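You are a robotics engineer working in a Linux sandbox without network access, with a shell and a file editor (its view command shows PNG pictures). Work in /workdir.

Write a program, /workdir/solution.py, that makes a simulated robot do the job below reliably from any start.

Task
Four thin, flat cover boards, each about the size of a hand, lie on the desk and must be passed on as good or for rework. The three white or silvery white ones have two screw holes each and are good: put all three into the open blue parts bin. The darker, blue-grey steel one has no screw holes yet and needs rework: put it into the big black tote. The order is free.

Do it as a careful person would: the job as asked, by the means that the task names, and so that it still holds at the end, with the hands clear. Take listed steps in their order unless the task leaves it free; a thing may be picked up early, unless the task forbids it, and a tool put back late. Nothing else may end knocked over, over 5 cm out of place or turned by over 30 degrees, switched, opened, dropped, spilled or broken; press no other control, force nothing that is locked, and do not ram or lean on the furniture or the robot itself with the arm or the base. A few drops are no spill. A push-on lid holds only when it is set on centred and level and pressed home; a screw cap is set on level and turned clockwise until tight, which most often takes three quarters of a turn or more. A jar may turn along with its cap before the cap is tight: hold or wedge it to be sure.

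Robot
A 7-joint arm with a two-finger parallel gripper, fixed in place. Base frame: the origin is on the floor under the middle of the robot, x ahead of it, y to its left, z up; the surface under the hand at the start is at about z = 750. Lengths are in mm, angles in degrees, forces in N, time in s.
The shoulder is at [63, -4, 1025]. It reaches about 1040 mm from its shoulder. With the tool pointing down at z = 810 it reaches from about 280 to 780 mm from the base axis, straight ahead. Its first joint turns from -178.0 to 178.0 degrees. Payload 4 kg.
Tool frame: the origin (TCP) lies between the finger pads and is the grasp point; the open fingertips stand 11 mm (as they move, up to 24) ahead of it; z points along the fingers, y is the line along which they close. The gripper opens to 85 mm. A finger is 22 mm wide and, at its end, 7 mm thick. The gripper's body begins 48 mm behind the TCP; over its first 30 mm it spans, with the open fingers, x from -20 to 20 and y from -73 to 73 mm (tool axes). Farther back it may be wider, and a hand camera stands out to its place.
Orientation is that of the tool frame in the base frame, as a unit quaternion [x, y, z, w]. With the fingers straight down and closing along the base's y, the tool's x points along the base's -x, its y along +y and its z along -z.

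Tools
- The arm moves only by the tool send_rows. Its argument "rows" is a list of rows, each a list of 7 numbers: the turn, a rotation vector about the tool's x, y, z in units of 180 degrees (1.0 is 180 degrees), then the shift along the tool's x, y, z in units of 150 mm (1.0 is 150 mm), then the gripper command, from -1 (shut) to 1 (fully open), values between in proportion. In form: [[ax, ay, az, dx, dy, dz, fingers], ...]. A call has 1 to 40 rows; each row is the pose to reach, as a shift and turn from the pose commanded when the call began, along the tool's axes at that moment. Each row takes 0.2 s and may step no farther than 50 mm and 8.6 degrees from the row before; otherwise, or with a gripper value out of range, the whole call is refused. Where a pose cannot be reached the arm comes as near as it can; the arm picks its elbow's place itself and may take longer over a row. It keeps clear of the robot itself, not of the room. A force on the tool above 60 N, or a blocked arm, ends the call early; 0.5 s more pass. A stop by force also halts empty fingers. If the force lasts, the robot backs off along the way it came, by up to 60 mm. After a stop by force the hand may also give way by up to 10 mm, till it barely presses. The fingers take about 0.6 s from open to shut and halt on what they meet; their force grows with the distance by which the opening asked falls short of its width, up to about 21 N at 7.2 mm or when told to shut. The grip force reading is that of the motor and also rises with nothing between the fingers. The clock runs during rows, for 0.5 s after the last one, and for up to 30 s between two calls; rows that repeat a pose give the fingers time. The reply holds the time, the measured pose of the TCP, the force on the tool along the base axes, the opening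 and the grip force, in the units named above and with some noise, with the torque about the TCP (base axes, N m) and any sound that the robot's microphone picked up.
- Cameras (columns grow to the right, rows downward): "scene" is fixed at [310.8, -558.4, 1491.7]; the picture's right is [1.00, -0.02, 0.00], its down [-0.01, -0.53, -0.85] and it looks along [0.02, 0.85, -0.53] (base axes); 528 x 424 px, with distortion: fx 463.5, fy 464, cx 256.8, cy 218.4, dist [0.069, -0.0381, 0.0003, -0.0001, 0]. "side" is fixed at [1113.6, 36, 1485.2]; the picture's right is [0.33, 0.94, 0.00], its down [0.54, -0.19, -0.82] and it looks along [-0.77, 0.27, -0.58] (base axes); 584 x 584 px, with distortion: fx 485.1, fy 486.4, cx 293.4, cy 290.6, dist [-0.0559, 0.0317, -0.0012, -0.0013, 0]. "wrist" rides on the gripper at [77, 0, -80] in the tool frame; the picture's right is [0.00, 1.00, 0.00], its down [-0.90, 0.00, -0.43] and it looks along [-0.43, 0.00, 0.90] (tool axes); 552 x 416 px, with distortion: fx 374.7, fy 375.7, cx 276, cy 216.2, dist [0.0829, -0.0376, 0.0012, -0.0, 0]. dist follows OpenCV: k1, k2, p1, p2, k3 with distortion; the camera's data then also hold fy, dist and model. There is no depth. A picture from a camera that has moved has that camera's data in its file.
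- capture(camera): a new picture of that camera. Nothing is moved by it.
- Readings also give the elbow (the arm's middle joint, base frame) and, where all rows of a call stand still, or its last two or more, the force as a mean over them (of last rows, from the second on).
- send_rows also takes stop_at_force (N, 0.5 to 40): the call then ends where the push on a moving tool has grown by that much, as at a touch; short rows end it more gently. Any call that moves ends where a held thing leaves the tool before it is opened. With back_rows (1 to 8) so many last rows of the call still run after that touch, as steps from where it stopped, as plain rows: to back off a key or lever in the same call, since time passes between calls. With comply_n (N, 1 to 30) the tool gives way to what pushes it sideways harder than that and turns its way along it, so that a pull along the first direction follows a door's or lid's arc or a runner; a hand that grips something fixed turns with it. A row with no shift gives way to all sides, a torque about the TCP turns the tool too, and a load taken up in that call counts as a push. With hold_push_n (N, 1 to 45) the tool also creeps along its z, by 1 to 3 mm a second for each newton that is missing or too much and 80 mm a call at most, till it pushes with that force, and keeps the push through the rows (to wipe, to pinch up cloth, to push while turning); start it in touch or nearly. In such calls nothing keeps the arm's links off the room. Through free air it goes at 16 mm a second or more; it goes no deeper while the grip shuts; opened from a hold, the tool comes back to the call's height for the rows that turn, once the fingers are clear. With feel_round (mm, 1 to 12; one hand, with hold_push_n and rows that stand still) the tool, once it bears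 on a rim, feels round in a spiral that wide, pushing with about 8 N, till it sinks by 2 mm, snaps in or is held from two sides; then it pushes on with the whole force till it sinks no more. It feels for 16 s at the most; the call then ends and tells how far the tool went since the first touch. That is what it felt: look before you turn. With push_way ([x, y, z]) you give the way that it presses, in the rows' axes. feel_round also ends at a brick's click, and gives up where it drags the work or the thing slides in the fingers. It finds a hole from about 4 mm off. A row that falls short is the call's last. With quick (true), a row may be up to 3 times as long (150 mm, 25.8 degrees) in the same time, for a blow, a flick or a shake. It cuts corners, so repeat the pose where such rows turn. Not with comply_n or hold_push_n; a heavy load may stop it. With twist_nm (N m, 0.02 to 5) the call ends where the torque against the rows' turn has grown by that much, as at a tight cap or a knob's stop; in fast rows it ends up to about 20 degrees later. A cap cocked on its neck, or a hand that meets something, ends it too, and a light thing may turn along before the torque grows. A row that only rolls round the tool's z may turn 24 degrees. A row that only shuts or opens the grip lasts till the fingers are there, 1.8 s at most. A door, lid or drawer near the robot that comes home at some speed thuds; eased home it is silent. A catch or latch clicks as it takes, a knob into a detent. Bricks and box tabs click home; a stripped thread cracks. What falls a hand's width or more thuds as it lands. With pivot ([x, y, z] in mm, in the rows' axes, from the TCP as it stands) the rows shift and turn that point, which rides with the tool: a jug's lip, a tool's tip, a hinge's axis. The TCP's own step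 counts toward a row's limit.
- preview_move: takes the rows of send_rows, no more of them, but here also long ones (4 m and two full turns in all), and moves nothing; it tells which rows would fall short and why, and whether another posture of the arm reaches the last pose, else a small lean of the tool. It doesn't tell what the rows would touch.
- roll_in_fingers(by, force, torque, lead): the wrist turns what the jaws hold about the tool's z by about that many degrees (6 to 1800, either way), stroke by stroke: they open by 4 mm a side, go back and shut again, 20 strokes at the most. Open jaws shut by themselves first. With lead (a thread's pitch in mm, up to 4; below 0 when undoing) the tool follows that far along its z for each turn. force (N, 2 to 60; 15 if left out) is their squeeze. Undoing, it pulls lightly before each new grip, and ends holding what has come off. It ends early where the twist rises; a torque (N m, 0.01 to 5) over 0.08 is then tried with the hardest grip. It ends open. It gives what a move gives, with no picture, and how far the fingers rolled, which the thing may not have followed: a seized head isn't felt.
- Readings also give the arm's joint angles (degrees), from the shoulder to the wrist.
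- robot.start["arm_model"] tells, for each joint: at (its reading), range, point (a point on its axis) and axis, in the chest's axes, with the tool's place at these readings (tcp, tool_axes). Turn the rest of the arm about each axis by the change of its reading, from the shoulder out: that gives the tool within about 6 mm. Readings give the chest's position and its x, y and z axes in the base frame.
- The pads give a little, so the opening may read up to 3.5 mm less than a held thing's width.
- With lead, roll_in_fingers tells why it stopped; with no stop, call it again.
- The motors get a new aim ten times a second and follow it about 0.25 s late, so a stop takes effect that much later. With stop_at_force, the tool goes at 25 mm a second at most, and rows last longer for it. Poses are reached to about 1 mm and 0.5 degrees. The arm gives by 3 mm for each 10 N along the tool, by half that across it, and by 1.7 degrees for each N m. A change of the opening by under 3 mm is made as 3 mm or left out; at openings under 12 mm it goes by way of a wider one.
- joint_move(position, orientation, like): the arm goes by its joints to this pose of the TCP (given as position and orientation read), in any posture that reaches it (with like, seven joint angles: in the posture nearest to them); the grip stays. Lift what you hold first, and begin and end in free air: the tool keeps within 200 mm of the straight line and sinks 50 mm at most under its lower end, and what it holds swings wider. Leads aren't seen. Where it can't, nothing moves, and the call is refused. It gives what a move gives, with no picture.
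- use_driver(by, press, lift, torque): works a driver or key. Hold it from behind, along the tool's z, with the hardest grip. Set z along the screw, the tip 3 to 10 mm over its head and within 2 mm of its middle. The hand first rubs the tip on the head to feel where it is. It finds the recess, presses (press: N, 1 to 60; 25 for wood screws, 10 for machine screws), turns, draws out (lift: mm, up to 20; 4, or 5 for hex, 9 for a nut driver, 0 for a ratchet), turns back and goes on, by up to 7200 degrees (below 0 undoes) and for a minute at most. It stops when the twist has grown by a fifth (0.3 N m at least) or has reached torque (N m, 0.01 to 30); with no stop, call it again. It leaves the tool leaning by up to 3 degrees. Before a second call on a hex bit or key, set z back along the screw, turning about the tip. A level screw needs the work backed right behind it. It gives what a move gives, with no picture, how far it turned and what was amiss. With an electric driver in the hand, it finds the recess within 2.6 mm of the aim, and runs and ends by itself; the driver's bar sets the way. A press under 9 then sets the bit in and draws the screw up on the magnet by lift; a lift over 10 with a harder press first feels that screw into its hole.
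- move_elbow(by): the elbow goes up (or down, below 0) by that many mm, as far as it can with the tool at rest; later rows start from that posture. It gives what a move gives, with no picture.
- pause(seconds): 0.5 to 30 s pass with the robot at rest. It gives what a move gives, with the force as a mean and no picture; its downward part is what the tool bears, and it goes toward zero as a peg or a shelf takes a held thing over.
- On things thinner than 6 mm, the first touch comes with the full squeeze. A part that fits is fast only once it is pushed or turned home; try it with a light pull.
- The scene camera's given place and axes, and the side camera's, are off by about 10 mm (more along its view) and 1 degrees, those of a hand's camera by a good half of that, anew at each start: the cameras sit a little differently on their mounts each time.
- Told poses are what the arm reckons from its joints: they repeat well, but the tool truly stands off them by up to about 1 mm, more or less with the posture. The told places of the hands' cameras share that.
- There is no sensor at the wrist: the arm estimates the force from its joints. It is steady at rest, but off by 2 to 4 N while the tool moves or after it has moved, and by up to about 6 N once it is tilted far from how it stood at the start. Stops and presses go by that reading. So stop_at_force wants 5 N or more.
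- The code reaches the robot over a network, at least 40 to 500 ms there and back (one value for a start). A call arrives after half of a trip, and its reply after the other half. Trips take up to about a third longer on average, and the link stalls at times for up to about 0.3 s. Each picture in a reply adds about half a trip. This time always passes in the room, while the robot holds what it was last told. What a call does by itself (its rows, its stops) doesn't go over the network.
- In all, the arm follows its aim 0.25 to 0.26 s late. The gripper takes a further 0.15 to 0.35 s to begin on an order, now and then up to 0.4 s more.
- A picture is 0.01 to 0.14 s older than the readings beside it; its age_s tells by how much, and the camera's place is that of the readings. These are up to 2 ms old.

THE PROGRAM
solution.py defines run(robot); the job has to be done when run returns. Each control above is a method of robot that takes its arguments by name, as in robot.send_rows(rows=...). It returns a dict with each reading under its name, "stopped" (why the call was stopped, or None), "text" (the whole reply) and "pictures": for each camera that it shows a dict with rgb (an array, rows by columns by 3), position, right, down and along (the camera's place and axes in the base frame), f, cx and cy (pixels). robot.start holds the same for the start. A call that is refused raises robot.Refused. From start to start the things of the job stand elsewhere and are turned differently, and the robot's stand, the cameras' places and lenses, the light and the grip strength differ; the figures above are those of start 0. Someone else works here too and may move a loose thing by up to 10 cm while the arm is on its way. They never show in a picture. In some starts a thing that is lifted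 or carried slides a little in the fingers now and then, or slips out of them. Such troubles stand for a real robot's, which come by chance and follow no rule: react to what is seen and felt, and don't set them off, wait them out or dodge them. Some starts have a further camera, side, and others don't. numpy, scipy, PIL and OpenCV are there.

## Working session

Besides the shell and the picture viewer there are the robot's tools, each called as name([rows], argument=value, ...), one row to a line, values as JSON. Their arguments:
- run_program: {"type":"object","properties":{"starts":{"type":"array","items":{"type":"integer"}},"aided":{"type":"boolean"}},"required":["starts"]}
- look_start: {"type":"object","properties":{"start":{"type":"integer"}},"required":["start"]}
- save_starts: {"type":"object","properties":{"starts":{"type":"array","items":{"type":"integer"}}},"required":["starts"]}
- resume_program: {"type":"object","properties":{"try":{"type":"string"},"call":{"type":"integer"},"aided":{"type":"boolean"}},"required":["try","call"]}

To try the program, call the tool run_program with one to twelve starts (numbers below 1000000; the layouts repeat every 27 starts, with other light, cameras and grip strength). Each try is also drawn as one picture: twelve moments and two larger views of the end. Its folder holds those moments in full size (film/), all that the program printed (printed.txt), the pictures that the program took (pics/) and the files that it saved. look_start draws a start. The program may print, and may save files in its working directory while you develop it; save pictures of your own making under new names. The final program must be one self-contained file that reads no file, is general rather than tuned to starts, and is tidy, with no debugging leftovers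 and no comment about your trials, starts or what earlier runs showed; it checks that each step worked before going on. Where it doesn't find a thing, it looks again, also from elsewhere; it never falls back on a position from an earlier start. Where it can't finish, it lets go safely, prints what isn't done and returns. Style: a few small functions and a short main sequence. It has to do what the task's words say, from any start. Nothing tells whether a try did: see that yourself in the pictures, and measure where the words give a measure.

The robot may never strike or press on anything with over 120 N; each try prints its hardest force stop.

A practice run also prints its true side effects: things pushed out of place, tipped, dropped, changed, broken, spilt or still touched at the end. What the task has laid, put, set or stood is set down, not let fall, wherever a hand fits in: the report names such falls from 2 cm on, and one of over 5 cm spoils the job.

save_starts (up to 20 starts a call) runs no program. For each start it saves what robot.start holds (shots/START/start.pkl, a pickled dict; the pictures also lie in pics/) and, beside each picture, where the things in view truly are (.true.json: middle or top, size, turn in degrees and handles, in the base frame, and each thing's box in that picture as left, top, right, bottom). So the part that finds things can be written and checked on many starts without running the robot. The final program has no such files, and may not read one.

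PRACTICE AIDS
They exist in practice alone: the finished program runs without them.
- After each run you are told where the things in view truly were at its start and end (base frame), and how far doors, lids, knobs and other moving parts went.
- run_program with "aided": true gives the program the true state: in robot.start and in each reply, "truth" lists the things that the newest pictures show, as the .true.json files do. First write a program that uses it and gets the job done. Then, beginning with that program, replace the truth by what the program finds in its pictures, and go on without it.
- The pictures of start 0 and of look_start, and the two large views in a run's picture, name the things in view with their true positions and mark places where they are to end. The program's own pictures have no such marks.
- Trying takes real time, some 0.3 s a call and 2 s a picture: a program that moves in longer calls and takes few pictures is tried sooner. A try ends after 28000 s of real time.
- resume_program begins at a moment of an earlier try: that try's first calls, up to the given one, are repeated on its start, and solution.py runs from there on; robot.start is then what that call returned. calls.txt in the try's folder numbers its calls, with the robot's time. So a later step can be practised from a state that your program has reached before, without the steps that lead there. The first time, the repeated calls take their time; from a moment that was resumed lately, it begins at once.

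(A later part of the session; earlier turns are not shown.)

```bash
cd /workdir; cat src/c_arm.py src/d_plan.py
```

```text
class Arm:
    """Sends paths to the robot and keeps its last readings."""

    def __init__(self, robot):
        self.robot, self.state, self.opening = robot, robot.start, WIDE
        place, wound = flat(self.position), self.state['joint angles'][6]
        yaw = np.angle(flat(self.orientation.apply([1, 0, 0])), deg=True)
        self.pose = solid(place, self.position[2], yaw - 360 * round((yaw - bearing(place) - wound) / 360), 0)

    @property
    def position(self):
        return np.array(self.state['position'])

    @property
    def orientation(self):
        return Rotation.from_quat(self.state['orientation'])

    @property
    def askew(self):
        """Whether the elbow has swung so far aside that the first joint may run into its end."""
        return abs(self.state['joint angles'][2]) > 45

    def straighten(self):
        """Draw the hand in, high over the desk, and go by the joints into the posture with the elbow up."""
        ahead = bearing(flat(self.pose))
        pose = pose_at(AXIS + 380 * turn(ahead), ABOVE + 90, self.pose[3])
        self.follow([at_level(self.pose, pose[2]), pose])
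        for twist in (0, (pose[3] - ahead).clip(-160, 160)):
            pose[3] = ahead + twist
            with suppress(self.robot.Refused):
                self.state = self.robot.joint_move(position=pose[:3].tolist(), orientation=turns_of(pose).as_quat()[0].tolist(),
                                                   like=[ahead, 10, 0, 75, 0, 95, twist])
                self.pose = pose
                break

    def follow(self, route, step=35, rest=1, **guard):
        """Go through the poses in rows of at most `step` mm; tell whether nothing stopped the arm."""
        path = path_through([self.pose, *route])
        path = path[1:] if len(path) > 1 else path
        places = np.vstack([self.position, path[:, :3]])
        turns = Rotation.concatenate([Rotation.from_quat([self.state['orientation']]), turns_of(path)])
        spans = np.maximum(norm(np.diff(places, axis=0), axis=1) / step, (turns[:-1].inv() * turns[1:]).magnitude() / .13)
        marks = np.r_[0, np.cumsum(spans + 1e-6)]
        times = np.r_[np.linspace(0, marks[-1], int(marks[-1]) + 2)[1:], [marks[-1]] * rest]
        places, turns = np.transpose([np.interp(times, marks, column) for column in places.T]), Slerp(marks, turns)(times)
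        for part in np.array_split(np.arange(len(times)), -(-len(times) // 40)):
            back = self.orientation.inv()
            rows = np.c_[(back * turns[part]).as_rotvec() / np.pi, back.apply(places[part] - self.position) / 150,
                         np.full(len(part), self.opening / 42.5 - 1)]
            self.state = self.robot.send_rows(rows=rows.tolist(), **guard)
            if self.state['stopped'] or norm(self.position - places[part[-1]]) > 10:
                miss = norm(path[:, :3] - self.position, axis=1) + 100 * (turns_of(path) * self.orientation.inv()).magnitude()
                self.pose = np.r_[self.position, path[miss.argmin(), 3:]]
                return False
        self.pose = path[-1]
        return True


# ---------------------------------------------------------------- planning

def walls(length, width, height, thick):
    return [box for side in (.5, -.5) for box in ((side * (length - thick), thick, width, 0, height),
                                                  (side * (width - thick) * 1j, length, thick, 0, height))]


SHAPES = {  # boxes: middle in the thing's own axes, length, width, bottom and top over the desk
    'bin': walls(250, 190, 90, 6),
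    'tote': walls(336, 252, 170, 12),
    'monitor': [(30, 60, 1400, 60, 520)],
    'drill': [(3, 110, 78, 0, 64), (-3, 86, 44, 60, 170), (-21, 134, 58, 163, 238), (77, 66, 48, 168, 218), (126, 40, 14, 186, 200)],
}
BOARD = [(0, LENGTH, WIDTH, -20, 20)]
OFFSETS = 32, -32, 40, -40, 20, -20     # where along a board it may be gripped
HOLDERS = {True: ('bin', 90, 4), False: ('tote', 170, 7)}   # name, rim and floor over the desk


def boxes_of(shape, place, yaw):
    return [(place + middle * turn(yaw), turn(-yaw), np.array([length, width, top - bottom]) / 2, DESK + (top + bottom) / 2)
            for middle, length, width, bottom, top in shape]


def gaps(boxes, points):
    """The distance from each point to the nearest box; below zero inside one."""
    nearest = np.full(points.shape[:-1], 500.)
    for middle, unturn, half, level in boxes:
        beyond = abs(solid((flat(points) - middle) * unturn, points[..., 2] - level)) - half
        nearest = np.minimum(nearest, norm(beyond.clip(0), axis=-1) + beyond.max(-1).clip(max=0))
    return nearest


def hand(opening, offset=None):
    """Balls (x, y, z, radius in the tool's axes) that cover the hand, and a held board even if it swings down."""
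    balls = [(0, 0, -z, 42) for z in range(100, 280, 35)] + [(0, 0, -WRIST, 62), (-38, 0, -92, 28), (80, 0, -92, 30)]
    for side in (1, -1):
        balls += [(0, side * (opening / 2 + 6), z, 14) for z in (4, -14)]
        balls += [(x, side * (opening / 2 + 17), z, 16) for x in (-8, 8) for z in (-35, -55)]
        balls += [(0, side * 48, -78, 20), (0, side * 15, -72, 30), (52, side * 25, -150, 29)]
        if offset is not None:
            for x in (offset - 45, offset, offset + 45):
                balls += [(x, side * 22, 14, 16), (.65 * x, side * 22, 14 + .76 * x * np.sign(offset), 16)]
    return np.array(balls, float)


class Scene:
    """What stands on the desk, and where the desk is bare."""

    def __init__(self, things, views):
        self.things = things
        self.boxes = [box for name in things for box in boxes_of(SHAPES[name], *things[name])]
        self.holders = boxes_of([(0, 250, 190, -20, 20)], *things['bin']) + boxes_of([(0, 336, 252, -20, 20)], *things['tote'])
        self.sheet = Sheet((things['bin'][0] + things['tote'][0]) / 2, 700, 3)
        laid = [(view.laid(self.sheet, DESK), view.bright) for view in views]
        light = sum((rgb.min(2) > .62 * bright) & seen for (rgb, seen), bright in laid)
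        self.bare = light > .35 * sum(seen for (_, seen), _ in laid)
        top = (self.bare | (gaps(self.holders, solid(self.sheet.places, DESK)) < 0)).astype(np.uint8)
        top = cv2.morphologyEx(top, cv2.MORPH_CLOSE, cv2.getStructuringElement(cv2.MORPH_ELLIPSE, (41, 41)))
        self.inland = cv2.distanceTransform(top, cv2.DIST_L2, 5) * self.sheet.cell
        self.offsets = {good: [offset for offset in OFFSETS if berth(self, good, offset)[1] > 8] or OFFSETS[:1] for good in HOLDERS}

    def room(self, path, balls):
        """The hand's clearance at each pose of a path."""
        points = path[:, None, :3] + balls[:, :3] @ turns_of(path).as_matrix().transpose(0, 2, 1)
        return (gaps(self.boxes, points) - balls[:, 3]).min(1)

    def on_desk(self, place):
        return self.sheet.read(self.inland, place) > 5 and gaps(self.holders, solid(place, DESK)) > 0

    def clutter(self, places):
        return 1 - self.sheet.read(self.bare, places).mean()


@dataclass
class Grip:
    """A way to take a board across its width, `offset` short of its middle so that a slip only tilts it."""
    board: Board
    flip: int
    offset: int
    opening: int
    merit: float = 0

    def pose(self, z):
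        yaw = self.board.yaw + self.flip
        return pose_at(self.board.place - self.offset * turn(yaw), z, yaw)


def berth(scene, good, offset, twist=0):
    """The pose that lays a held board in its holder with the most room, and that room."""
    name, _, floor = HOLDERS[good]
    place, yaw = scene.things[name]
    options = []
    for flip, shift in product((0, 180) if good else (90, 270), (0, 12, -12, 24, -24, 30, -30)):
        pose = pose_at(place + (shift - offset) * turn(yaw + flip), DESK + floor + 16, yaw + flip)
        room = scene.room(path_through([pose, at_level(pose, ABOVE)]), hand(OPEN, offset)).min()
        cost = abs(shift) / 4 + abs(pose[3] - bearing(flat(pose)) - twist) / 40 + 100 * (twist_of(pose) > 160)
        options.append((min(room, 25) - cost, room, pose))
    return max(options, key=lambda option: option[0])[:0:-1]


def comfort(scene, pose, opening, others):
    """How well an upright hand fits at a pose on the desk among the other boards; None if it doesn't."""
    tips = flat(pose) + (patch(22, 7, 4) + np.array([[1j], [-1j]]) * (opening / 2 + 3.5)) * turn(pose[3])
    gap = gaps([box for other in others for box in boxes_of(BOARD, other.place, other.yaw)], solid(tips, DESK)).min()
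    if twist_of(pose) > 160 or not 300 < abs(flat(pose) - AXIS) < REACH - 5 or gap < 3:
        return None
    room = scene.room(path_through([pose, at_level(pose, ABOVE)]), hand(opening)).min()
    return min(room, 35) + 2 * min(gap, 8) - twist_of(pose) / 30 - 25 * scene.clutter(tips) if room > 14 else None


def best_grip(scene, board, boards, failed=()):
    """The grip on a board with the most room around an upright hand, or None."""
    others, grips = [other for other in boards if other is not board], []
    for flip, offset, opening in product((0, 180), scene.offsets[board.good], (OPEN, OPEN - 3)):
        grip = Grip(board, flip, offset, opening)
        pose = grip.pose(DESK + 13)
        fit, misses = comfort(scene, pose, opening, others), sum(abs(place - flat(pose)) < 15 for place in failed)
        if fit is not None and misses < 2:
            grip.merit = fit - abs(abs(offset) - 32) - 8 * (offset < 0) - 3 * (OPEN - opening) - 25 * misses
            grips.append(grip)
    return max(grips, key=lambda grip: grip.merit, default=None)


def best_trestle(scene, grip, others):
    """The pose that lays a held board across another one with the fingers just beside that, or None."""
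    start, options = grip.pose(DESK), []
    for under, side in product(others, (90, -90)):
        place = under.place + (WIDTH / 2 + 18) * turn(under.yaw + side)
        pose = pose_at(place, DESK + 21, under.yaw + side + 180 * (grip.offset > 0))
        body = place + (grip.offset + patch(LENGTH, WIDTH)) * turn(pose[3])
        fit = comfort(scene, pose, OPEN, others)
        if fit is not None and under.good and gaps(scene.boxes, solid(body, DESK + 8)).min() > 10:
            brink = (60 - scene.sheet.read(scene.inland, body).min()).clip(0)
            options.append((fit - abs(place - flat(start)) / 15 - abs(pose[3] - start[3]) / 12 - 60 * scene.clutter(body) - brink / 2, pose))
    return max(options, key=lambda option: option[0])[1] if options else None


def best_shift(scene, board, boards, failed):
    """Short slides over bare desk after which the board can be gripped, the best first."""
    others = [other for other in boards if other is not board]
    boxes = scene.boxes + [box for other in others for box in boxes_of(BOARD, other.place, other.yaw)]
    body = board.place + patch(LENGTH, WIDTH, 9) * turn(board.yaw)
    options = []
    for distance, heading in product((30, 60, 90, 130), range(0, 360, 20)):
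        shift = distance * turn(heading)
        trail = body + shift * np.linspace(0, 1, 7)[:, None]
        gap = gaps(boxes, solid(trail, DESK + 2)).min(1)
        inland = scene.sheet.read(scene.inland, trail.mean(1))
        if inland.min() < min(inland[0] - 3, 60) or gap[-1] < 5:
            continue
        grip = best_grip(scene, replace(board, place=board.place + shift), others, failed)
        if grip:
            rubbing = max(min(gap[0], 4) - gap.min(), 0)
            options.append((grip.merit - distance / 8 - 6 * rubbing - 150 * scene.clutter(trail[2:]), shift))
    return [shift for _, shift in sorted(options, key=lambda option: -option[0])]


def best_slide(scene, board, shift):
    """The way in, the way out and the room of a hand that presses on the board and shifts it."""
    options = []
    for yaw, lean, offset in product(range(0, 360, 30), (0, 15, -15, 30, -30), (0, 25, -25)):
        tip = pose_at(board.place + offset * turn(board.yaw), DESK + 5, yaw, lean)
        start = backed(tip, 24)
        end = pose_at(flat(start) + shift, start[2], yaw, lean)
        if max(twist_of(start), twist_of(end)) < 150:
            ways = [[pose, backed(pose, 170), at_level(backed(pose, 170), ABOVE)] for pose in (start, end)]
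            room = scene.room(path_through(ways[0][::-1] + ways[1]), hand(NARROW)).min()
            options.append((min(room, 40) - abs(lean) / 4 - abs(offset) / 4 - twist_of(start) / 25, *ways, room))
    return max(options, key=lambda option: option[0])[1:]


def best_route(scene, start, goal, offset=None):
    """Up, across and down with room to spare; a held board stays low and well inside the desk's edge."""
    balls, options = hand(OPEN, offset), []
    asides = [0] if offset is None else [0, *(size * turn(heading) for size in (70, 140) for heading in range(0, 360, 45))]
    for level, aside in product(range(DESK + 70, ABOVE + 61, 45), asides):
        rise = at_level(start, max(start[2], level)) + solid(aside, 0, 0, 0)
        route = [at_level(start, start[2] + 30)] * bool(aside) + [rise, at_level(goal, max(goal[2], level)), goal]
        path = path_through([start, *route])
        room = scene.room(path, balls)
        cost = len(path) + ((40 - room).clip(0) ** 2).sum() / 60
        if offset is not None:
            height = path[:, 2] - DESK
            inland = scene.sheet.read(scene.inland, flat(path) + offset * turn(path[:, 3]))
            cost += (height / 200 + (50 + .35 * height - inland).clip(0) / 10).sum()
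        if room.min() > min(room[0], room[-1], 10) - 2:
            options.append((cost, route))
    return min(options, key=lambda option: option[0])[1] if options else None
```

```bash
cd /workdir; cat src/e_job.py src/z_dev.py
```

```text
# ---------------------------------------------------------------- the job

class Job:
    """The steps of the job; each one tells whether it worked."""

    def __init__(self, robot):
        self.arm = Arm(robot)
        self.eyes = Eyes(self.arm)
        self.scene, self.held = None, None      # the map of the desk, and the grip on the board in the hand
        self.left = {True: 3, False: 1}         # how many good boards and how many others are still to go
        self.sighted, self.expected = [], []    # the boards seen in the survey, and places where boards should be
        self.failed = []                        # places where a grip has missed
        self.steel, self.fallen = 0j, False     # where the steel board lay, and whether a good one has fallen since

    def travel(self, goal, step=38):
        """Go to a pose round all known things; take up again if the arm falls short on the way."""
        offset = self.held.offset if self.held else None
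        for _ in range(4):
            if self.arm.askew and not self.held and self.arm.pose[2] > ABOVE - 20:
                self.arm.straighten()
            route = best_route(self.scene, self.arm.pose, goal, offset) if self.scene else [goal]
            if route and self.arm.follow(route, step):
                return True
            if not route or self.arm.state['stopped']:
                break
        return False

    def view_from(self, pose):
        """A picture from that pose, or from where the hand is if there is no room for it there."""
        if pose is not self.arm.pose and (not self.scene or self.scene.room(pose[None], hand(WIDE)).min() > 20):
            self.arm.opening = WIDE
            self.travel(pose)
        return self.eyes.look()

    def look_from(self, pose):
        """The boards on the desk that show from that pose."""
        boards = [board for board in find_boards(self.view_from(pose)) if not self.scene or self.scene.on_desk(board.place)]
        self.eyes.learn(boards)
        self.sighted += boards
        return boards

    def discover(self):
        """Sweep the part of the desk that the fixed camera faces, and find the bin, the tote and the drill."""
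        fixed = View.of(self.arm.robot.capture(camera='scene')['pictures']['scene'])
        ahead = bearing(flat(fixed.place + fixed.axes[2] * (DESK - fixed.place[2]) / fixed.axes[2, 2]))
        wide, things = Sheet(AXIS + 400 * turn(ahead), 800, 6), {}
        allowed = {name: abs(wrap(bearing(wide.places) - ahead)) < 80 for name in INSPECT}
        for sweep in ((20, -8, -36), (-64, -22, 6, 34), (48, -50)):
            for swing in sweep:
                self.look_from(viewpoint(AXIS + 600 * turn(ahead + swing), 470, lean=-35))
            for name in [name for name in INSPECT if name not in things]:
                guess = locate(name, [fixed] + self.eyes.views, wide, allowed[name])
                things.update(self.inspect(name, guess, 0))
                allowed[name] &= abs(wide.places - guess[0]) > 30
            if len(things) == len(INSPECT):
                break
        return things

    def survey(self):
        """Map the desk; a second survey looks again at the things that are already known."""
        self.travel(at_level(self.arm.pose, max(self.arm.pose[2], ABOVE)))
        first, self.sighted = len(self.eyes.told), []
        things = {name: self.scene.things[name] for name in INSPECT if name in self.scene.things} if self.scene else self.discover()
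        if 'bin' not in things or 'tote' not in things:
            return False
        for name in things if self.scene else ():
            things.update(self.inspect(name, (*things[name], 1), first))
        middle = .6 * things['bin'][0] + .4 * things['tote'][0]
        self.look_from(viewpoint(middle - 60 * turn(bearing(middle)), 470, 120, -10))
        views = self.eyes.views
        things = {name: locate(name, views[first:], Sheet(place, 260, 3))[:2] for name, (place, _) in things.items()}
        things.update(find_monitor(views, things['bin'], Sheet(middle, 600, 5)))
        self.scene = Scene(things, views)
        self.expected = [board.place for board in distinct(self.sighted) if self.scene.on_desk(board.place)]
        return True

    def inspect(self, name, guess, first):
        """Look at a thing from above, and from other sides until it shows clearly."""
        place, _, score = guess
        z, height, lean, least, clear = INSPECT[name]
        for count, twist in enumerate((0, 50, -50), 1):
            if score < .15:
                break
            self.look_from(viewpoint(place, height, twist, lean, z))
            place, yaw, score = locate(name, self.eyes.views[first:], Sheet(place, 300, 4))
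            if count >= least and score > clear:
                return {name: (place, yaw)}
        return {name: (place, yaw)} if score > .7 * clear else {}

    def search(self):
        """The boards that lie on the desk; while some are missing it is looked over closely and from several sides."""
        first, last = (bearing(self.scene.things[name][0]) for name in ('bin', 'tote'))
        spots = [AXIS + radius * turn(first + share * (last - first)) for share in (.4, 0, .75, -.3) for radius in (400, 600)]
        looks = [(np.mean(self.expected or spots[0]), 430, 0)]
        looks += [(place, 300, twist) for place in self.expected[::-1] for twist in (0, 100, -100)]
        looks += [(place, 430, twist) for twist in (0, 100, -100) for place in spots]
        boards = []
        for count, (place, height, twist) in enumerate(looks, 1):
            if all(abs(place - board.place) > 10 for board in boards):
                boards = distinct(boards + self.look_from(viewpoint(place, height, twist)))
            if len(boards) >= sum(self.left.values()) or boards and count >= len(looks) - 2 * len(spots):
                break
        self.expected = [board.place for board in boards]
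        return boards

    def misses(self, board):
        return sum(abs(place - board.place) < 48 for place in self.failed)

    def lower(self, z, force, slack):
        """Sink until the hand bears on something; feel again, harder, if that comes more than `slack` above z."""
        for limit in (force, force + 3, force + 7):
            holding = self.holding()
            self.arm.follow([at_level(self.arm.pose, z - 7)], step=4, stop_at_force=limit)
            if self.arm.position[2] < z + slack or holding and not self.holding():
                break
        return self.arm.position[2] - z

    def holding(self):
        return abs(self.arm.state['grip_width'] - WIDTH) < 3.5

    def set_fingers(self, opening, rise=0):
        self.arm.opening = opening
        self.arm.follow([at_level(self.arm.pose, self.arm.position[2] + rise)], rest=4)

    def withdraw(self, level=ABOVE):
        """Lift the empty hand, gently while it is near what it has left."""
        self.held = None
        if self.arm.pose[2] < DESK + 60:
            self.arm.follow([at_level(self.arm.pose, self.arm.pose[2] + 25)], step=10, rest=0)
        self.travel(at_level(self.arm.pose, max(self.arm.pose[2], level)))

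    def pick(self, grip):
        """Come down on a board, checking twice that it still lies there, and shut the fingers on it."""
        self.arm.opening = grip.opening
        for height, shift, swing in ((170, 10, 5), (38, 4, 2)):
            pose = grip.pose(DESK + height)
            if not (self.travel(pose) if height > 100 else self.arm.follow([pose], step=20)):
                return False
            seen = self.eyes.track(grip.board, shift, swing)
            if height < 100 and not grip.board.good:
                seen.good = False
            if seen.score < (.55 if seen.good != grip.board.good else .28):
                return False
            grip.board = seen
        self.eyes.touches += 1
        self.arm.follow([grip.pose(DESK + 30)], step=5)
        return self.pinch(grip)

    def pinch(self, grip):
        """Sink the open fingers to the desk, shut them and lift the board a little."""
        if self.lower(DESK + 13, 6, 1.8) > 8:
            return False
        self.set_fingers(SHUT, rise=1.5)
        if not self.holding():
            self.set_fingers(grip.opening, rise=2)
            return False
        self.held = grip
        self.arm.follow([at_level(self.arm.pose, DESK + 45)], step=10, rest=0)
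        return True

    def deepen(self, grip, others):
        """The thin board sits only in the very fingertips: rest it on another board and take it again, deeper."""
        pose = best_trestle(self.scene, grip, others)
        if pose is not None and self.holding() and self.put(pose, DESK + 46):
            self.pinch(grip)

    def tip_over(self, pose):
        """A board that has swung down stands on its end; draw the hand back over that end so that it lies down."""
        way, z = np.sign(self.held.offset) * solid(turn(pose[3]), 0, 0, 0), self.arm.position[2]
        arc = [at_level(pose + ahead * way, z + rise) for ahead, rise in ((0, 8), (35, 8), (35, 0), (5, -6), (-20, -22))]
        self.arm.follow([*arc, at_level(pose, pose[2] + 25)], step=4, stop_at_force=25)

    def put(self, pose, clear):
        """Carry the held board over a pose and lay it down there; tell whether it is down."""
        if self.travel(at_level(pose, clear), step=30) and self.holding():
            self.arm.follow([at_level(pose, pose[2] + 25)], step=5, rest=0, stop_at_force=12)
            if self.holding() and 70 < self.arm.position[2] - pose[2] < 115:
                self.tip_over(pose)
            if self.holding():
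                self.lower(pose[2], 7, 14)
            if self.arm.position[2] < pose[2] + 28 or not self.holding():
                self.set_fingers(OPEN - 2)
                return True
        return False

    def lies_there(self, pose, offset):
        """Rise from a board that has been let go at a pose, and see whether it lies there."""
        board, z = Board(flat(pose) + offset * turn(pose[3]), pose[3], True, 0), min(self.arm.position[2] - pose[2], 10) + pose[2] - 12
        self.withdraw(DESK + 230)
        for lookout in (self.arm.pose, viewpoint(board.place, 470, lean=-35)):
            view = self.view_from(lookout)
            if any(measure(view, board, z, shift, 6).score > .35 for shift in (5, 12, 30)):
                return True
        return False

    def lay_back(self):
        """Lay the held board where it came from, or else on whatever is under the hand."""
        if not self.put(self.held.pose(DESK + 16), DESK + 100) and self.holding():
            self.lower(DESK + 16, 7, ABOVE)
            self.set_fingers(OPEN - 2)
        self.withdraw()

    def face_down(self, board, boards):
        """Whether a board without holes is a good one that has turned over in a fall."""
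        if not self.fallen or abs(board.place - self.steel) < 20 and self.left[False]:
            return False
        return not self.left[False] or board.pallor > .05 or any(abs(other.place - self.steel) < 20 for other in boards if not other.good)

    def deliver(self, grip, good, others):
        """Take a board to its holder. If it can't go in it is laid back; if it slips out it is looked for."""
        if not self.pick(grip):
            self.failed.append(flat(grip.pose(DESK)))
            return self.withdraw()
        good = good or grip.board.good
        self.expected = [place for place in self.expected if abs(place - grip.board.place) > 30]
        if not good:
            self.deepen(grip, others)
        pose, _ = berth(self.scene, good, grip.offset, self.arm.pose[3] - bearing(flat(self.arm.pose)))
        if self.holding() and self.put(pose, DESK + HOLDERS[good][1] + 60) and self.lies_there(pose, grip.offset):
            self.left[good] = max(self.left[good] - 1, 0)
            self.failed.clear()
        elif self.holding():
            self.lay_back()
            self.survey()
        else:
            self.fallen |= good
            self.expected.append(flat(self.arm.pose))
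        self.withdraw()

    def slide(self, board, boards):
        """Press on a board that can't be gripped where it lies and slide it to where it can."""
        for shift in best_shift(self.scene, board, boards, self.failed)[:4]:
            way_in, way_out, room = best_slide(self.scene, board, shift)
            if room > 10:
                break
        else:
            return False
        self.arm.opening = NARROW
        self.eyes.touches += 1
        hover = at_level(way_in[0], way_in[0][2] + 22)
        if self.travel(way_in[2]) and self.arm.follow([way_in[1], hover], step=15) and self.lower(way_in[0][2], 6, 9) < 16:
            press = dict(hold_push_n=9, push_way=self.arm.orientation.inv().apply([0, 0, -1]).tolist())
            self.arm.follow([self.arm.pose], rest=4, **press)
            self.arm.follow([at_level(way_out[0], self.arm.position[2])], step=6, **press)
        way = min(way_in, way_out, key=lambda way: norm(way[0][:3] - self.arm.position))
        self.arm.follow([at_level(self.arm.pose, self.arm.pose[2] + 12), *way[1:]], step=20)
        return True

    def grip_on(self, board, boards):
        """The best grip on a board; if need be, the fingers may stand on one that lies under it."""
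        beside = [other for other in boards if not board.lies_on(other)]
        return best_grip(self.scene, board, boards, self.failed) or best_grip(self.scene, board, beside, self.failed)

    def handle(self, free, boards):
        """Deliver the free board that is easiest to grip, the steel one first; if none can be gripped, slide one."""
        if not self.fallen:
            self.steel = next((board.place for board in boards if not board.good), self.steel)
        if len(boards) == 2:    # the last good board stays as a rest for the steel one
            free = [board for board in free if not board.good] or free
        grips = [grip for board in free if self.misses(board) < 3 and (grip := self.grip_on(board, boards))]
        if grips:
            grip = max(grips, key=lambda grip: (not grip.board.good, grip.merit))
            others = [board for board in boards if board is not grip.board]
            return self.deliver(grip, not grip.board.good and self.face_down(grip.board, others), others)
        board = min(free, key=self.misses)
        self.failed += [board.place] * (1 if self.slide(board, boards) else 3)

    def sort(self):
        """Handle boards until none shows on the desk."""
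        for _ in range(24):
            boards = self.search()
            free = [board for board in boards if self.misses(board) < 6 and not any(other.lies_on(board) for other in boards)]
            if not free:
                break
            self.handle(free, boards)

    def finish(self):
        """Lay down whatever is still in the hand, and tell what isn't done."""
        if self.held and self.holding():
            with suppress(self.arm.robot.Refused):
                self.lay_back()
        for good, count in self.left.items():
            if count:
                print(f'Not done: {count} board(s) not seen into the {HOLDERS[good][0]}.')


def run(robot):
    job = Job(robot)
    try:
        if job.survey():
            job.sort()
    except robot.Refused as refusal:
        print('The robot refused a move:', refusal)
    finally:
        job.finish()


# DEV
import pickle as _pk, time as _tm, traceback as _tb
_LOG = []; _RUN = run
def _f(x):
    if isinstance(x, Grip): return f'grip({_f(x.board)} f{x.flip} o{x.offset} w{x.opening} m{x.merit:.0f})'
    if isinstance(x, Board): return f"{'sw'[bool(x.good)]}({x.place.real:.0f},{x.place.imag:.0f},{x.yaw:.0f} s{x.score:.2f})"
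    if isinstance(x, (complex, np.complexfloating)): return f'({x.real:.0f},{x.imag:.0f})'
    if isinstance(x, (float, np.floating)): return f'{x:.2f}' if abs(x) < 2 else f'{x:.1f}' if abs(x) < 30 else f'{x:.0f}'
    if isinstance(x, dict): return ' '.join(f'{k}{_f(v)}' for k, v in x.items())
    if isinstance(x, (list, tuple, np.ndarray)): return '[' + ' '.join(_f(v) for v in x) + ']'
    return str(x)
_OUT = []
def _say(*a): _OUT.append(' '.join(x if isinstance(x, str) else _f(x) for x in a))
def _wrap(owner, name, show):
    old = getattr(owner, name) if owner else globals()[name]
    def new(*a, **k):
        r = old(*a, **k); show(r, *a, **k); return r
    setattr(owner, name, new) if owner else globals().__setitem__(name, new)
_EV = []
def _follow(r, arm, route, step=35, rest=1, **g):
    s = arm.state; err = np.degrees((turns_of(arm.pose) * arm.orientation.inv()).magnitude()[0])
    _say('   go', len(route), route[-1], '->', s['position'], s['force'], s['grip_width'], s['gripper_force'], s['clock'], (s['stopped'] or '')[:70])
    if not r and not g or 'left the tool' in (s['stopped'] or '') or err > 3:
        _say('   TEXT', s['joint angles'], [l for l in s['text'].split('\n') if 'row' in l])
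        _EV.append(('LOST' if 'left the tool' in (s['stopped'] or '') else 'STOP' if s['stopped'] else 'short' if not r else 'turn') + _f(s['position']))
_wrap(Arm, 'follow', _follow)
_wrap(Job, 'look_from', lambda r, j, p: _say('look', len(j.eyes.told) - 1, r, j.eyes.error))
_wrap(Job, 'inspect', lambda r, j, n, g, f: _say('inspect', n, g, r))
_wrap(None, 'locate', lambda r, n, *a: _say('  locate', n, r))
_wrap(Job, 'survey', lambda r, j: (_say('survey', r, j.scene.things if j.scene else None), _EV.append('survey' if r else 'NOSURVEY')))
_wrap(Eyes, 'track', lambda r, e, b, s, w: _say('track', len(e.told) - 1, b, '->', r, e.error))
_wrap(Job, 'pick', lambda r, j, g: (_say('pick', r, g), _EV.append(('pick' if r else 'MISS') + 'sw'[bool(g.board.good)])))
_wrap(Job, 'put', lambda r, j, p, c: (_say('put', r, p, j.arm.position), _EV.append(f'put{j.arm.position[2] - p[2]:.0f}' if r else 'NOPUT')))
_wrap(None, 'measure', lambda r, v, b, z, s, w: z != DESK + 4 and (_say('check', len(_LOG) - 1, b, z, '->', r), _EV.append(f'c{r.score:.2f}')))
_wrap(Job, 'face_down', lambda r, j, b, bs: (_say('face_down', r, b.pallor, j.steel), r and _EV.append('FACEDOWN')))
_wrap(Arm, 'straighten', lambda r, a: (_say('straighten', a.state['joint angles']), _EV.append('straight')))
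_wrap(Job, 'tip_over', lambda r, j, p: _EV.append('TIP'))
_wrap(None, 'best_trestle', lambda r, *a: (_say('trestle', r), _EV.append('NOTRESTLE' if r is None else 'trestle')))
_wrap(Job, 'slide', lambda r, j, b, bs: (_say('slide', r, b), _EV.append('slide' if r else 'NOSLIDE')))
_wrap(None, 'best_slide', lambda r, s, b, sh: _say('  best_slide', sh, r[0][0], r[2]))
_wrap(None, 'berth', lambda r, *a: _say('  berth', r))
_wrap(Eyes, 'look', lambda r, e: _LOG.append((e.told[-1], e.error, e.arm.state)))
_JOB = []
_wrap(Job, '__init__', lambda r, j, robot: _JOB.append(j))
def run(robot):
    t0 = _tm.process_time()
    try:
        _RUN(robot)
    except Exception:
        print(_tb.format_exc()[-500:])
    finally:
        print(' '.join(_EV)[:420], f'cpu{_tm.process_time() - t0:.0f}')
        open('trace.txt', 'w').write('\n'.join(_OUT))
        _pk.dump(([(vars(v), e, s) for v, e, s in _LOG], _JOB[0].scene and _JOB[0].scene.things), open('views.pkl', 'wb'))
```

```bash
cd /workdir; ls runs/025_start2010 runs/025_start2010/film | head -60; cat ov.py; cat runs/025_start2010/printed.txt | head -30; cat mont.py
```

```text
runs/025_start2010:
calls.txt
film
film.png
pics
printed.txt
solution.py
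trace.txt
views.pkl

runs/025_start2010/film:
00_0s.png
01_20s.png
02_46s.png
03_79s.png
04_99s.png
05_125s.png
06_155s.png
07_193s.png
08_229s.png
09_294s.png
10_347s.png
11_391s.png
import sys,pickle,re,numpy as np,cv2
from final import *
from mont import montage
def load(run):
    L,things=pickle.load(open(f'runs/{run}/views.pkl','rb'))
    return [(View(**v),e,s) for v,e,s in L],things
def draw(view,place,yaw,col,im,z=DESK+4):
    c=place+np.array([57+35j,-57+35j,-57-35j,57-35j])*turn(yaw)
    pts=np.concatenate([np.linspace(a,b,10) for a,b in zip(c,np.roll(c,-1))])
    cv2.polylines(im,[np.round(view.pixels(solid(pts,z))*8).astype(np.int32)],True,col,1,cv2.LINE_AA,3)
if __name__=='__main__':
    run=sys.argv[1]; V,_=load(run); tr=open(f'runs/{run}/trace.txt').read().split('\n'); ims=[]
    for k in map(int,sys.argv[2:]):
        v,e,s=V[k]; v=v.moved(V[min(k+1,len(V)-1)][1]); im=v.rgb[...,::-1].copy()
        for l in tr:
            if re.match(rf'(track|look) {k} ',l):
                for m in re.findall(r'[sw]\((-?\d+),(-?\d+),(-?\d+) s',l.split('->')[-1]):
                    draw(v,complex(int(m[0]),int(m[1])),int(m[2]),(0,0,255),im)
        cv2.putText(im,str(k),(5,20),0,.6,(0,0,255)); ims.append(im)
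    cv2.imwrite('v/ov.png',montage(ims,min(3,len(ims))))
Not done: 1 board(s) not seen into the bin.
STOP[-26.3 812 1130] straight straight survey straight picks trestle put0 put1 c0.89 MISSw pickw put2 c1.26 short[492 231 799] MISSw short[490 227 813] pickw LOST[582 446 895] NOPUT pickw put7 c1.27 STOP[488 227 805] MISSw short[490 232 799] MISSw short[489 228 813] short[525 239 813] short[520 229 1048] slide short[523 238 812] short[523 231 1049] slide short[522 237 813] short[524 234 1048] slide short[522 237 812] cpu68
import cv2, numpy as np, sys, pickle
def montage(ims, cols, w=None):
    h=max(i.shape[0] for i in ims); w=max(i.shape[1] for i in ims)
    rows=(len(ims)+cols-1)//cols
    M=np.zeros((rows*h,cols*w,3),np.uint8)
    for k,i in enumerate(ims):
        M[k//cols*h:k//cols*h+i.shape[0],k%cols*w:k%cols*w+i.shape[1]]=i
    return M
if __name__=='__main__':
  for cam in ['scene','wrist','side']:
    for b in range(3):
        ims=[]
        for i in range(b*9,b*9+9):
            s=pickle.load(open(f'shots/{i}/start.pkl','rb'))
            im=np.ascontiguousarray(s['pictures'][cam]['rgb'][:,:,::-1]); cv2.putText(im,str(i),(5,25),0,0.9,(0,255,255),2); ims.append(im)
        cv2.imwrite(f'v/{cam}{b}.jpg',montage(ims,3))
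```

```bash
cd /workdir; cut -c1-190 runs/025_start2011/trace.txt | head -150
```

```text
   go 2 [431 80 1150 180 0.00] -> [431 80 1150] [-0.60 -0.70 -0.20] 85 0.00 1.30 
straighten [8.0 9.4 -5.1 77 1.00 94 -0.70]
   go 1 [411 76 1110 180 0.00] -> [410 76 1110] [0.10 0.10 0.60] 85 0.00 15.1 
   go 1 [508 233 1110 27.5 -35] -> [507 233 1109] [-0.80 1.70 0.70] 85 0.10 21.0 
look 0 [s(661,106,151 s0.67)] [0.00 0.00 0.00 0.00 0.00 0.00]
   go 1 [564 -4.8 1110 -0.54 -35] -> [564 -5.7 1112] [-0.50 -0.40 -0.20] 85 0.00 25.1 
look 1 [w(674,-21,90 s1.36) w(533,-45,52 s1.21) s(660,109,152 s0.57)] [-0.00 0.88 13.5 0.00 0.09 -0.01]
   go 1 [503 -241 1110 -28.5 -35] -> [503 -241 1110] [-0.70 -1.20 1.00] 85 0.10 29.4 
look 2 [w(671,-24,90 s1.33)] [1.08 5.4 9.0 0.17 0.04 -0.11]
  locate drill [(848,319) 249 0.35]
   go 1 [801 300 1122 22.0 -30] -> [801 301 1120] [0.00 0.40 -0.20] 85 0.00 38 
look 3 [] [1.08 5.4 9.0 0.17 0.04 -0.11]
  locate drill [(903,340) 43 0.25]
   go 1 [887 292 1122 72 -30] -> [888 291 1122] [-5.6 2.4 -1.00] 85 0.10 43 
look 4 [] [1.08 5.4 9.0 0.17 0.04 -0.11]
  locate drill [(878,290) 274 0.22]
   go 1 [834 316 1122 -30 -30] -> [833 315 1122] [-1.00 -2.0 2.1] 85 0.00 49 
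look 5 [] [1.08 5.4 9.0 0.17 0.04 -0.11]
  locate drill [(905,349) 36 0.28]
inspect drill [(848,319) 249 0.35] drill[(905,349) 36]
  locate bin [(673,-250) 92 0.49]
   go 1 [581 -212 1130 -22.2 -35] -> [581 -213 1131] [-0.40 -1.40 1.50] 85 0.00 57 
look 6 [] [1.08 5.4 9.0 0.17 0.04 -0.11]
  locate bin [(669,-249) 93 0.55]
inspect bin [(673,-250) 92 0.49] bin[(669,-249) 93]
  locate tote [(502,527) 0.00 0.26]
   go 1 [431 442 1200 50 -35] -> [429 443 1200] [-0.60 3.1 -0.60] 85 0.10 65 
look 7 [] [1.08 5.4 9.0 0.17 0.04 -0.11]
  locate tote [(549,543) 2.4 0.53]
inspect tote [(502,527) 0.00 0.26] tote[(549,543) 2.4]
   go 1 [520 115 1128 127 -10.0] -> [520 115 1127] [-0.30 0.30 -0.10] 85 0.00 71 
look 8 [w(673,-21,90 s1.28) w(453,88,177 s1.18) w(534,-44,51 s1.13) s(659,108,151 s0.66)] [1.75 5.4 8.9 -0.13 0.40 0.09]
  locate drill [(899,350) 35 0.26]
  locate bin [(671,-238) 93 0.57]
  locate tote [(549,546) 2.5 0.55]
  locate monitor [(823,-72) 0.00 0.50]
  berth [[670 -206 770 -87 0.00] 16.0]
  berth [[671 -240 770 -87 0.00] 13.0]
  berth [[669 -198 770 -87 0.00] 16.0]
  berth [[672 -248 770 -87 0.00] 6.4]
  berth [[670 -218 770 -87 0.00] 16.0]
  berth [[671 -234 770 -87 0.00] 16.0]
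  berth [[550 526 773 92 0.00] 24.0]
  berth [[549 548 773 93 0.00] 3.6]
  berth [[548 574 773 -88 0.00] 25.1]
  berth [[548 556 773 92 0.00] -3.1]
  berth [[550 526 773 92 0.00] 24.0]
  berth [[549 536 773 92 0.00] 14.0]
survey True drill[(899,350) 35] bin[(671,-238) 93] tote[(549,546) 2.5] monitor[(823,-72) 0.00]
   go 3 [548 30.0 1075 3.5 -25.0] -> [548 29.9 1076] [-0.30 0.90 0.80] 85 0.00 80 
look 9 [w(669,-20,90 s1.35) w(449,88,177 s1.27) w(531,-44,52 s1.24) s(656,109,151 s0.58)] [1.75 5.7 8.9 -0.16 0.41 0.13]
face_down False -0.06 (656,109)
   go 3 [628 124 920 -28.7 0.00] -> [628 124 920] [0.00 -0.20 0.50] 80 0.10 84 
track 10 s(656,109,151 s0.58) -> s(655,108,151 s0.66) [1.75 5.7 8.9 -0.16 0.41 0.13]
   go 1 [626 123 788 -28.6 0.00] -> [626 123 788] [-0.20 0.50 0.70] 80 0.00 87 
track 11 s(655,108,151 s0.66) -> w(655,107,152 s0.51) [1.75 5.7 8.9 -0.16 0.41 0.13]
   go 1 [627 122 780 -27.6 0.00] -> [626 122 780] [0.70 -0.60 1.30] 80 0.10 89 
   go 1 [627 122 756 -27.6 0.00] -> [627 122 763] [0.20 -1.20 1.30] 80 0.80 91 stopped in row 7: the force on the tool changed by as much as was aske
   go 1 [627 122 764 -27.6 0.00] -> [628 121 766] [0.30 -1.10 4.6] 70 33 93 
   go 1 [627 122 795 -27.6 0.00] -> [628 123 793] [-0.60 0.20 0.40] 67 2.4 94 
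pick True grip(s(655,107,152 s0.51) f180 o32 w80 m50)
trestle [489 -10.6 771 -38 0.00]
   go 3 [489 -10.6 796 -38 0.00] -> [628 122 799] [0.90 0.70 0.60] 58 0.10 95 stopped in row 1: the held thing left the tool; the commanded pose is 
   TEXT [13.0 50 2.2 75 -2.5 54 -38] [stopped in row 1: the held thing left the tool; the commanded pose is now the measured one]
put False [489 -10.6 771 -38 0.00] [628 122 799]
  berth [[547 578 773 -88 0.00] 22.4]
   go 1 [628 122 824 -27.6 0.00] -> [628 122 824] [0.10 -0.20 0.00] 58 0.00 97 
   go 3 [628 122 1060 -27.6 0.00] -> [628 122 1060] [1.80 -0.80 0.90] 58 0.10 99 
   go 3 [537 35 1075 4.2 -25.0] -> [537 35 1074] [-1.20 0.20 0.50] 85 0.00 102 
look 12 [w(669,-19,90 s1.30) w(449,89,177 s1.25) w(531,-43,52 s1.24) s(654,111,152 s0.58)] [1.76 5.9 9.0 -0.18 0.41 0.13]
face_down False -0.07 (654,111)
   go 3 [625 127 920 -28.4 0.00] -> [626 126 919] [0.40 0.30 -0.70] 80 0.10 106 
track 13 s(654,111,152 s0.58) -> s(653,109,152 s0.67) [1.76 5.9 9.0 -0.18 0.41 0.13]
   go 1 [625 124 788 -27.9 0.00] -> [624 125 788] [-0.40 -0.20 1.00] 80 0.10 108 
track 14 s(653,109,152 s0.67) -> w(653,109,153 s0.49) [1.76 5.9 9.0 -0.18 0.41 0.13]
   go 1 [624 124 780 -26.8 0.00] -> [624 123 780] [-0.80 0.40 0.10] 80 0.20 110 
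   go 1 [624 124 756 -26.8 0.00] -> [624 124 763] [-0.60 -0.80 2.4] 80 0.40 113 stopped in row 8: the force on the tool changed by as much as was aske
   go 1 [624 124 764 -26.8 0.00] -> [625 125 766] [-1.80 -0.20 5.4] 70 32 115 
   go 1 [624 124 795 -26.8 0.00] -> [623 124 792] [0.40 -0.20 -1.90] 70 33 116 
pick True grip(s(653,109,153 s0.49) f180 o32 w80 m50)
trestle [489 -10.5 771 -38 0.00]
   go 3 [489 -10.5 796 -38 0.00] -> [489 -10.6 795] [0.20 0.00 -1.20] 70 34 119 
   go 1 [489 -10.5 796 -38 0.00] -> [490 -9.9 797] [0.80 -0.10 -1.50] 70 33 120 
   go 1 [489 -10.5 764 -38 0.00] -> [489 -10.8 771] [-0.10 0.20 -1.20] 70 33 123 stopped in row 9: the force on the tool changed by as much as was aske
   go 1 [489 -10.8 771 -38 0.00] -> [489 -10.7 771] [-0.60 0.10 0.10] 78 0.10 125 
put True [489 -10.5 771 -38 0.00] [489 -10.7 771]
   go 1 [489 -10.8 756 -38 0.00] -> [490 -10.8 763] [0.30 -0.30 2.2] 78 0.10 126 stopped in row 4: the force on the tool changed by as much as was aske
   go 1 [490 -10.8 765 -38 0.00] -> [490 -11.6 766] [-0.50 -0.90 4.3] 70 33 128 
   go 1 [490 -10.8 795 -38 0.00] -> [489 -9.9 794] [-0.10 0.50 -2.1] 70 32 130 
  berth [[547 578 773 -88 0.00] 22.4]
   go 4 [547 578 980 -88 0.00] -> [549 578 979] [0.90 1.80 -2.3] 70 33 137 
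   go 1 [547 578 798 -88 0.00] -> [548 578 799] [0.10 0.60 -1.80] 70 33 145 
   go 1 [547 578 766 -88 0.00] -> [546 575 776] [-1.10 -0.60 2.9] 70 33 148 stopped in row 9: the force on the tool changed by as much as was aske
   go 1 [546 575 776 -88 0.00] -> [548 577 776] [0.30 0.70 0.90] 78 0.00 150 
put True [547 578 773 -88 0.00] [548 577 776]
   go 1 [546 575 801 -88 0.00] -> [546 576 800] [0.50 -0.60 -0.90] 78 0.10 151 
   go 3 [546 575 980 -88 0.00] -> [547 575 981] [0.50 1.50 -1.30] 78 0.20 153 
check 15 w(549,546,-88 s0.00) 764 -> s(547,544,-88 s0.92)
   go 3 [546 575 1060 -88 0.00] -> [546 575 1059] [-0.60 1.20 0.50] 78 0.00 155 
   go 3 [518 8.2 1075 1.02 -25.0] -> [517 7.9 1073] [-0.80 -0.80 0.30] 85 0.10 160 
look 16 [w(668,-19,90 s1.33) w(449,89,177 s1.24) w(531,-43,52 s1.23)] [1.76 5.9 9.0 -0.18 0.41 0.13]
   go 3 [417 90 920 -3.0 0.00] -> [417 91 920] [-0.50 -0.60 -0.10] 80 0.00 164 
track 17 w(449,89,177 s1.24) -> w(448,88,177 s0.83) [1.76 5.9 9.0 -0.18 0.41 0.13]
   go 1 [416 90 788 -3.2 0.00] -> [416 89 788] [0.30 1.00 1.50] 80 0.00 167 
track 18 w(448,88,177 s0.83) -> w(448,87,177 s0.85) [1.76 5.9 9.0 -0.18 0.41 0.13]
   go 1 [416 89 780 -3.4 0.00] -> [417 89 780] [1.00 0.20 0.90] 80 0.10 169 
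   go 1 [416 89 756 -3.4 0.00] -> [416 88 763] [-1.70 0.10 1.50] 80 0.40 171 stopped in row 7: the force on the tool changed by as much as was aske
   go 1 [416 88 764 -3.4 0.00] -> [416 88 766] [-1.50 0.80 7.6] 70 33 173 
   go 1 [416 88 795 -3.4 0.00] -> [416 88 793] [-0.30 0.50 -0.30] 70 33 174 
pick True grip(w(448,87,177 s0.85) f180 o32 w80 m50)
  berth [[670 -206 770 -87 0.00] 16.0]
   go 4 [670 -206 900 -87 0.00] -> [669 -207 898] [-0.80 1.10 0.20] 70 33 180 
   go 1 [670 -206 795 -87 0.00] -> [670 -206 795] [-1.00 0.10 0.30] 70 33 184 
   go 1 [670 -206 763 -87 0.00] -> [670 -206 771] [0.60 -0.10 1.00] 70 33 187 stopped in row 10: the force on the tool changed by as much as was ask
   go 1 [670 -206 771 -87 0.00] -> [670 -206 770] [1.00 0.40 1.00] 79 0.00 189 
put True [670 -206 770 -87 0.00] [670 -206 770]
   go 1 [670 -206 796 -87 0.00] -> [670 -206 796] [0.90 0.20 -1.40] 79 0.00 191 
   go 3 [670 -206 980 -87 0.00] -> [670 -207 980] [0.30 1.00 0.50] 79 0.00 193 
check 19 w(671,-238,-87 s0.00) 758 -> w(670,-239,-87 s1.18)
   go 3 [670 -206 1060 -87 0.00] -> [670 -206 1059] [0.60 -0.80 0.80] 79 0.10 195 
   go 3 [568 -29.5 1075 -3.3 -25.0] -> [569 -28.8 1075] [-1.10 -0.30 -0.30] 85 0.20 198 
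look 20 [w(669,-20,90 s1.33) w(531,-43,52 s1.22)] [1.77 5.9 9.1 -0.18 0.41 0.13]
   go 3 [551 -18.4 920 -128 0.00] -> [550 -18.1 920] [0.20 -1.90 0.50] 80 0.00 205 
track 21 w(531,-43,52 s1.22) -> w(530,-44,52 s0.84) [1.77 5.9 9.1 -0.18 0.41 0.13]
   go 1 [550 -18.6 788 -128 0.00] -> [550 -18.9 788] [-0.50 0.70 1.40] 80 0.00 208 
track 22 w(530,-44,52 s0.84) -> w(530,-43,52 s0.64) [1.77 5.9 9.1 -0.18 0.41 0.13]
   go 1 [550 -18.1 780 -128 0.00] -> [551 -18.0 780] [0.40 0.30 0.70] 80 0.00 210 
   go 1 [550 -18.1 756 -128 0.00] -> [549 -18.1 763] [0.00 0.50 0.70] 80 0.10 212 stopped in row 8: the force on the tool changed by as much as was aske
   go 1 [549 -18.1 764 -128 0.00] -> [549 -17.9 766] [-1.40 -0.60 5.1] 70 33 214 
   go 1 [549 -18.1 795 -128 0.00] -> [549 -18.3 793] [-0.20 0.20 -0.20] 70 33 215 
pick True grip(w(530,-43,52 s0.64) f180 o32 w80 m47)
  berth [[670 -206 770 -87 0.00] 16.0]
   go 3 [670 -206 900 -87 0.00] -> [669 -206 900] [-0.30 0.90 0.10] 70 33 220 
   go 1 [670 -206 795 -87 0.00] -> [671 -205 794] [0.50 -0.40 0.80] 70 33 225 
   go 1 [670 -206 763 -87 0.00] -> [670 -207 776] [-0.60 0.40 1.70] 70 33 228 stopped in row 8: the force on the tool changed by as much as was aske
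   go 1 [670 -207 776 -87 0.00] -> [670 -206 776] [0.30 0.30 0.70] 79 0.00 229 
put True [670 -206 770 -87 0.00] [670 -206 776]
   go 1 [670 -207 800 -87 0.00] -> [670 -207 800] [-0.30 -0.90 0.30] 79 0.10 231 
   go 3 [670 -207 980 -87 0.00] -> [671 -207 980] [-0.40 0.30 0.40] 79 0.00 233 
check 23 w(671,-238,-87 s0.00) 764 -> w(670,-237,-87 s1.17)
   go 3 [670 -207 1060 -87 0.00] -> [670 -206 1060] [-0.10 -0.60 1.40] 79 0.20 235 
   go 3 [637 -18.5 1075 -1.84 -25.0] -> [637 -19.3 1074] [-1.40 0.70 0.70] 85 0.00 238 
look 24 [w(669,-20,90 s1.27)] [1.77 5.9 9.1 -0.17 0.41 0.13]
   go 3 [669 12.1 920 90 0.00] -> [668 13.0 920] [0.70 -0.30 -0.30] 80 0.00 244 
track 25 w(669,-20,90 s1.27) -> w(669,-20,90 s1.25) [1.76 5.6 9.1 -0.15 0.41 0.13]
   go 1 [669 11.7 788 90 0.00] -> [670 11.1 788] [0.30 0.10 0.50] 80 0.10 247 
track 26 w(669,-20,90 s1.25) -> w(670,-19,90 s0.89) [1.76 5.6 9.1 -0.15 0.41 0.13]
   go 1 [670 12.7 780 90 0.00] -> [670 12.6 780] [0.90 0.30 0.50] 80 0.10 249 
   go 1 [670 12.7 756 90 0.00] -> [670 12.7 763] [-1.00 0.60 1.50] 80 0.60 251 stopped in row 8: the force on the tool changed by as much as was aske
   go 1 [670 12.7 764 90 0.00] -> [671 12.9 766] [0.60 0.70 4.0] 70 33 253 
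```

```bash
cd /workdir; python ov.py 025_start2010 0 1 2 6 8 9 16 20 22; cp v/ov.png v/ov1.png; python ov.py 025_start2011 0 1 2 3 4 5 6 7 8; cp v/ov.png v/ov2.png; ls runs/025_start2010/pics | head -5
```

```text
000_scene.json
000_scene.png
000_side.json
000_side.png
000_wrist.json
```

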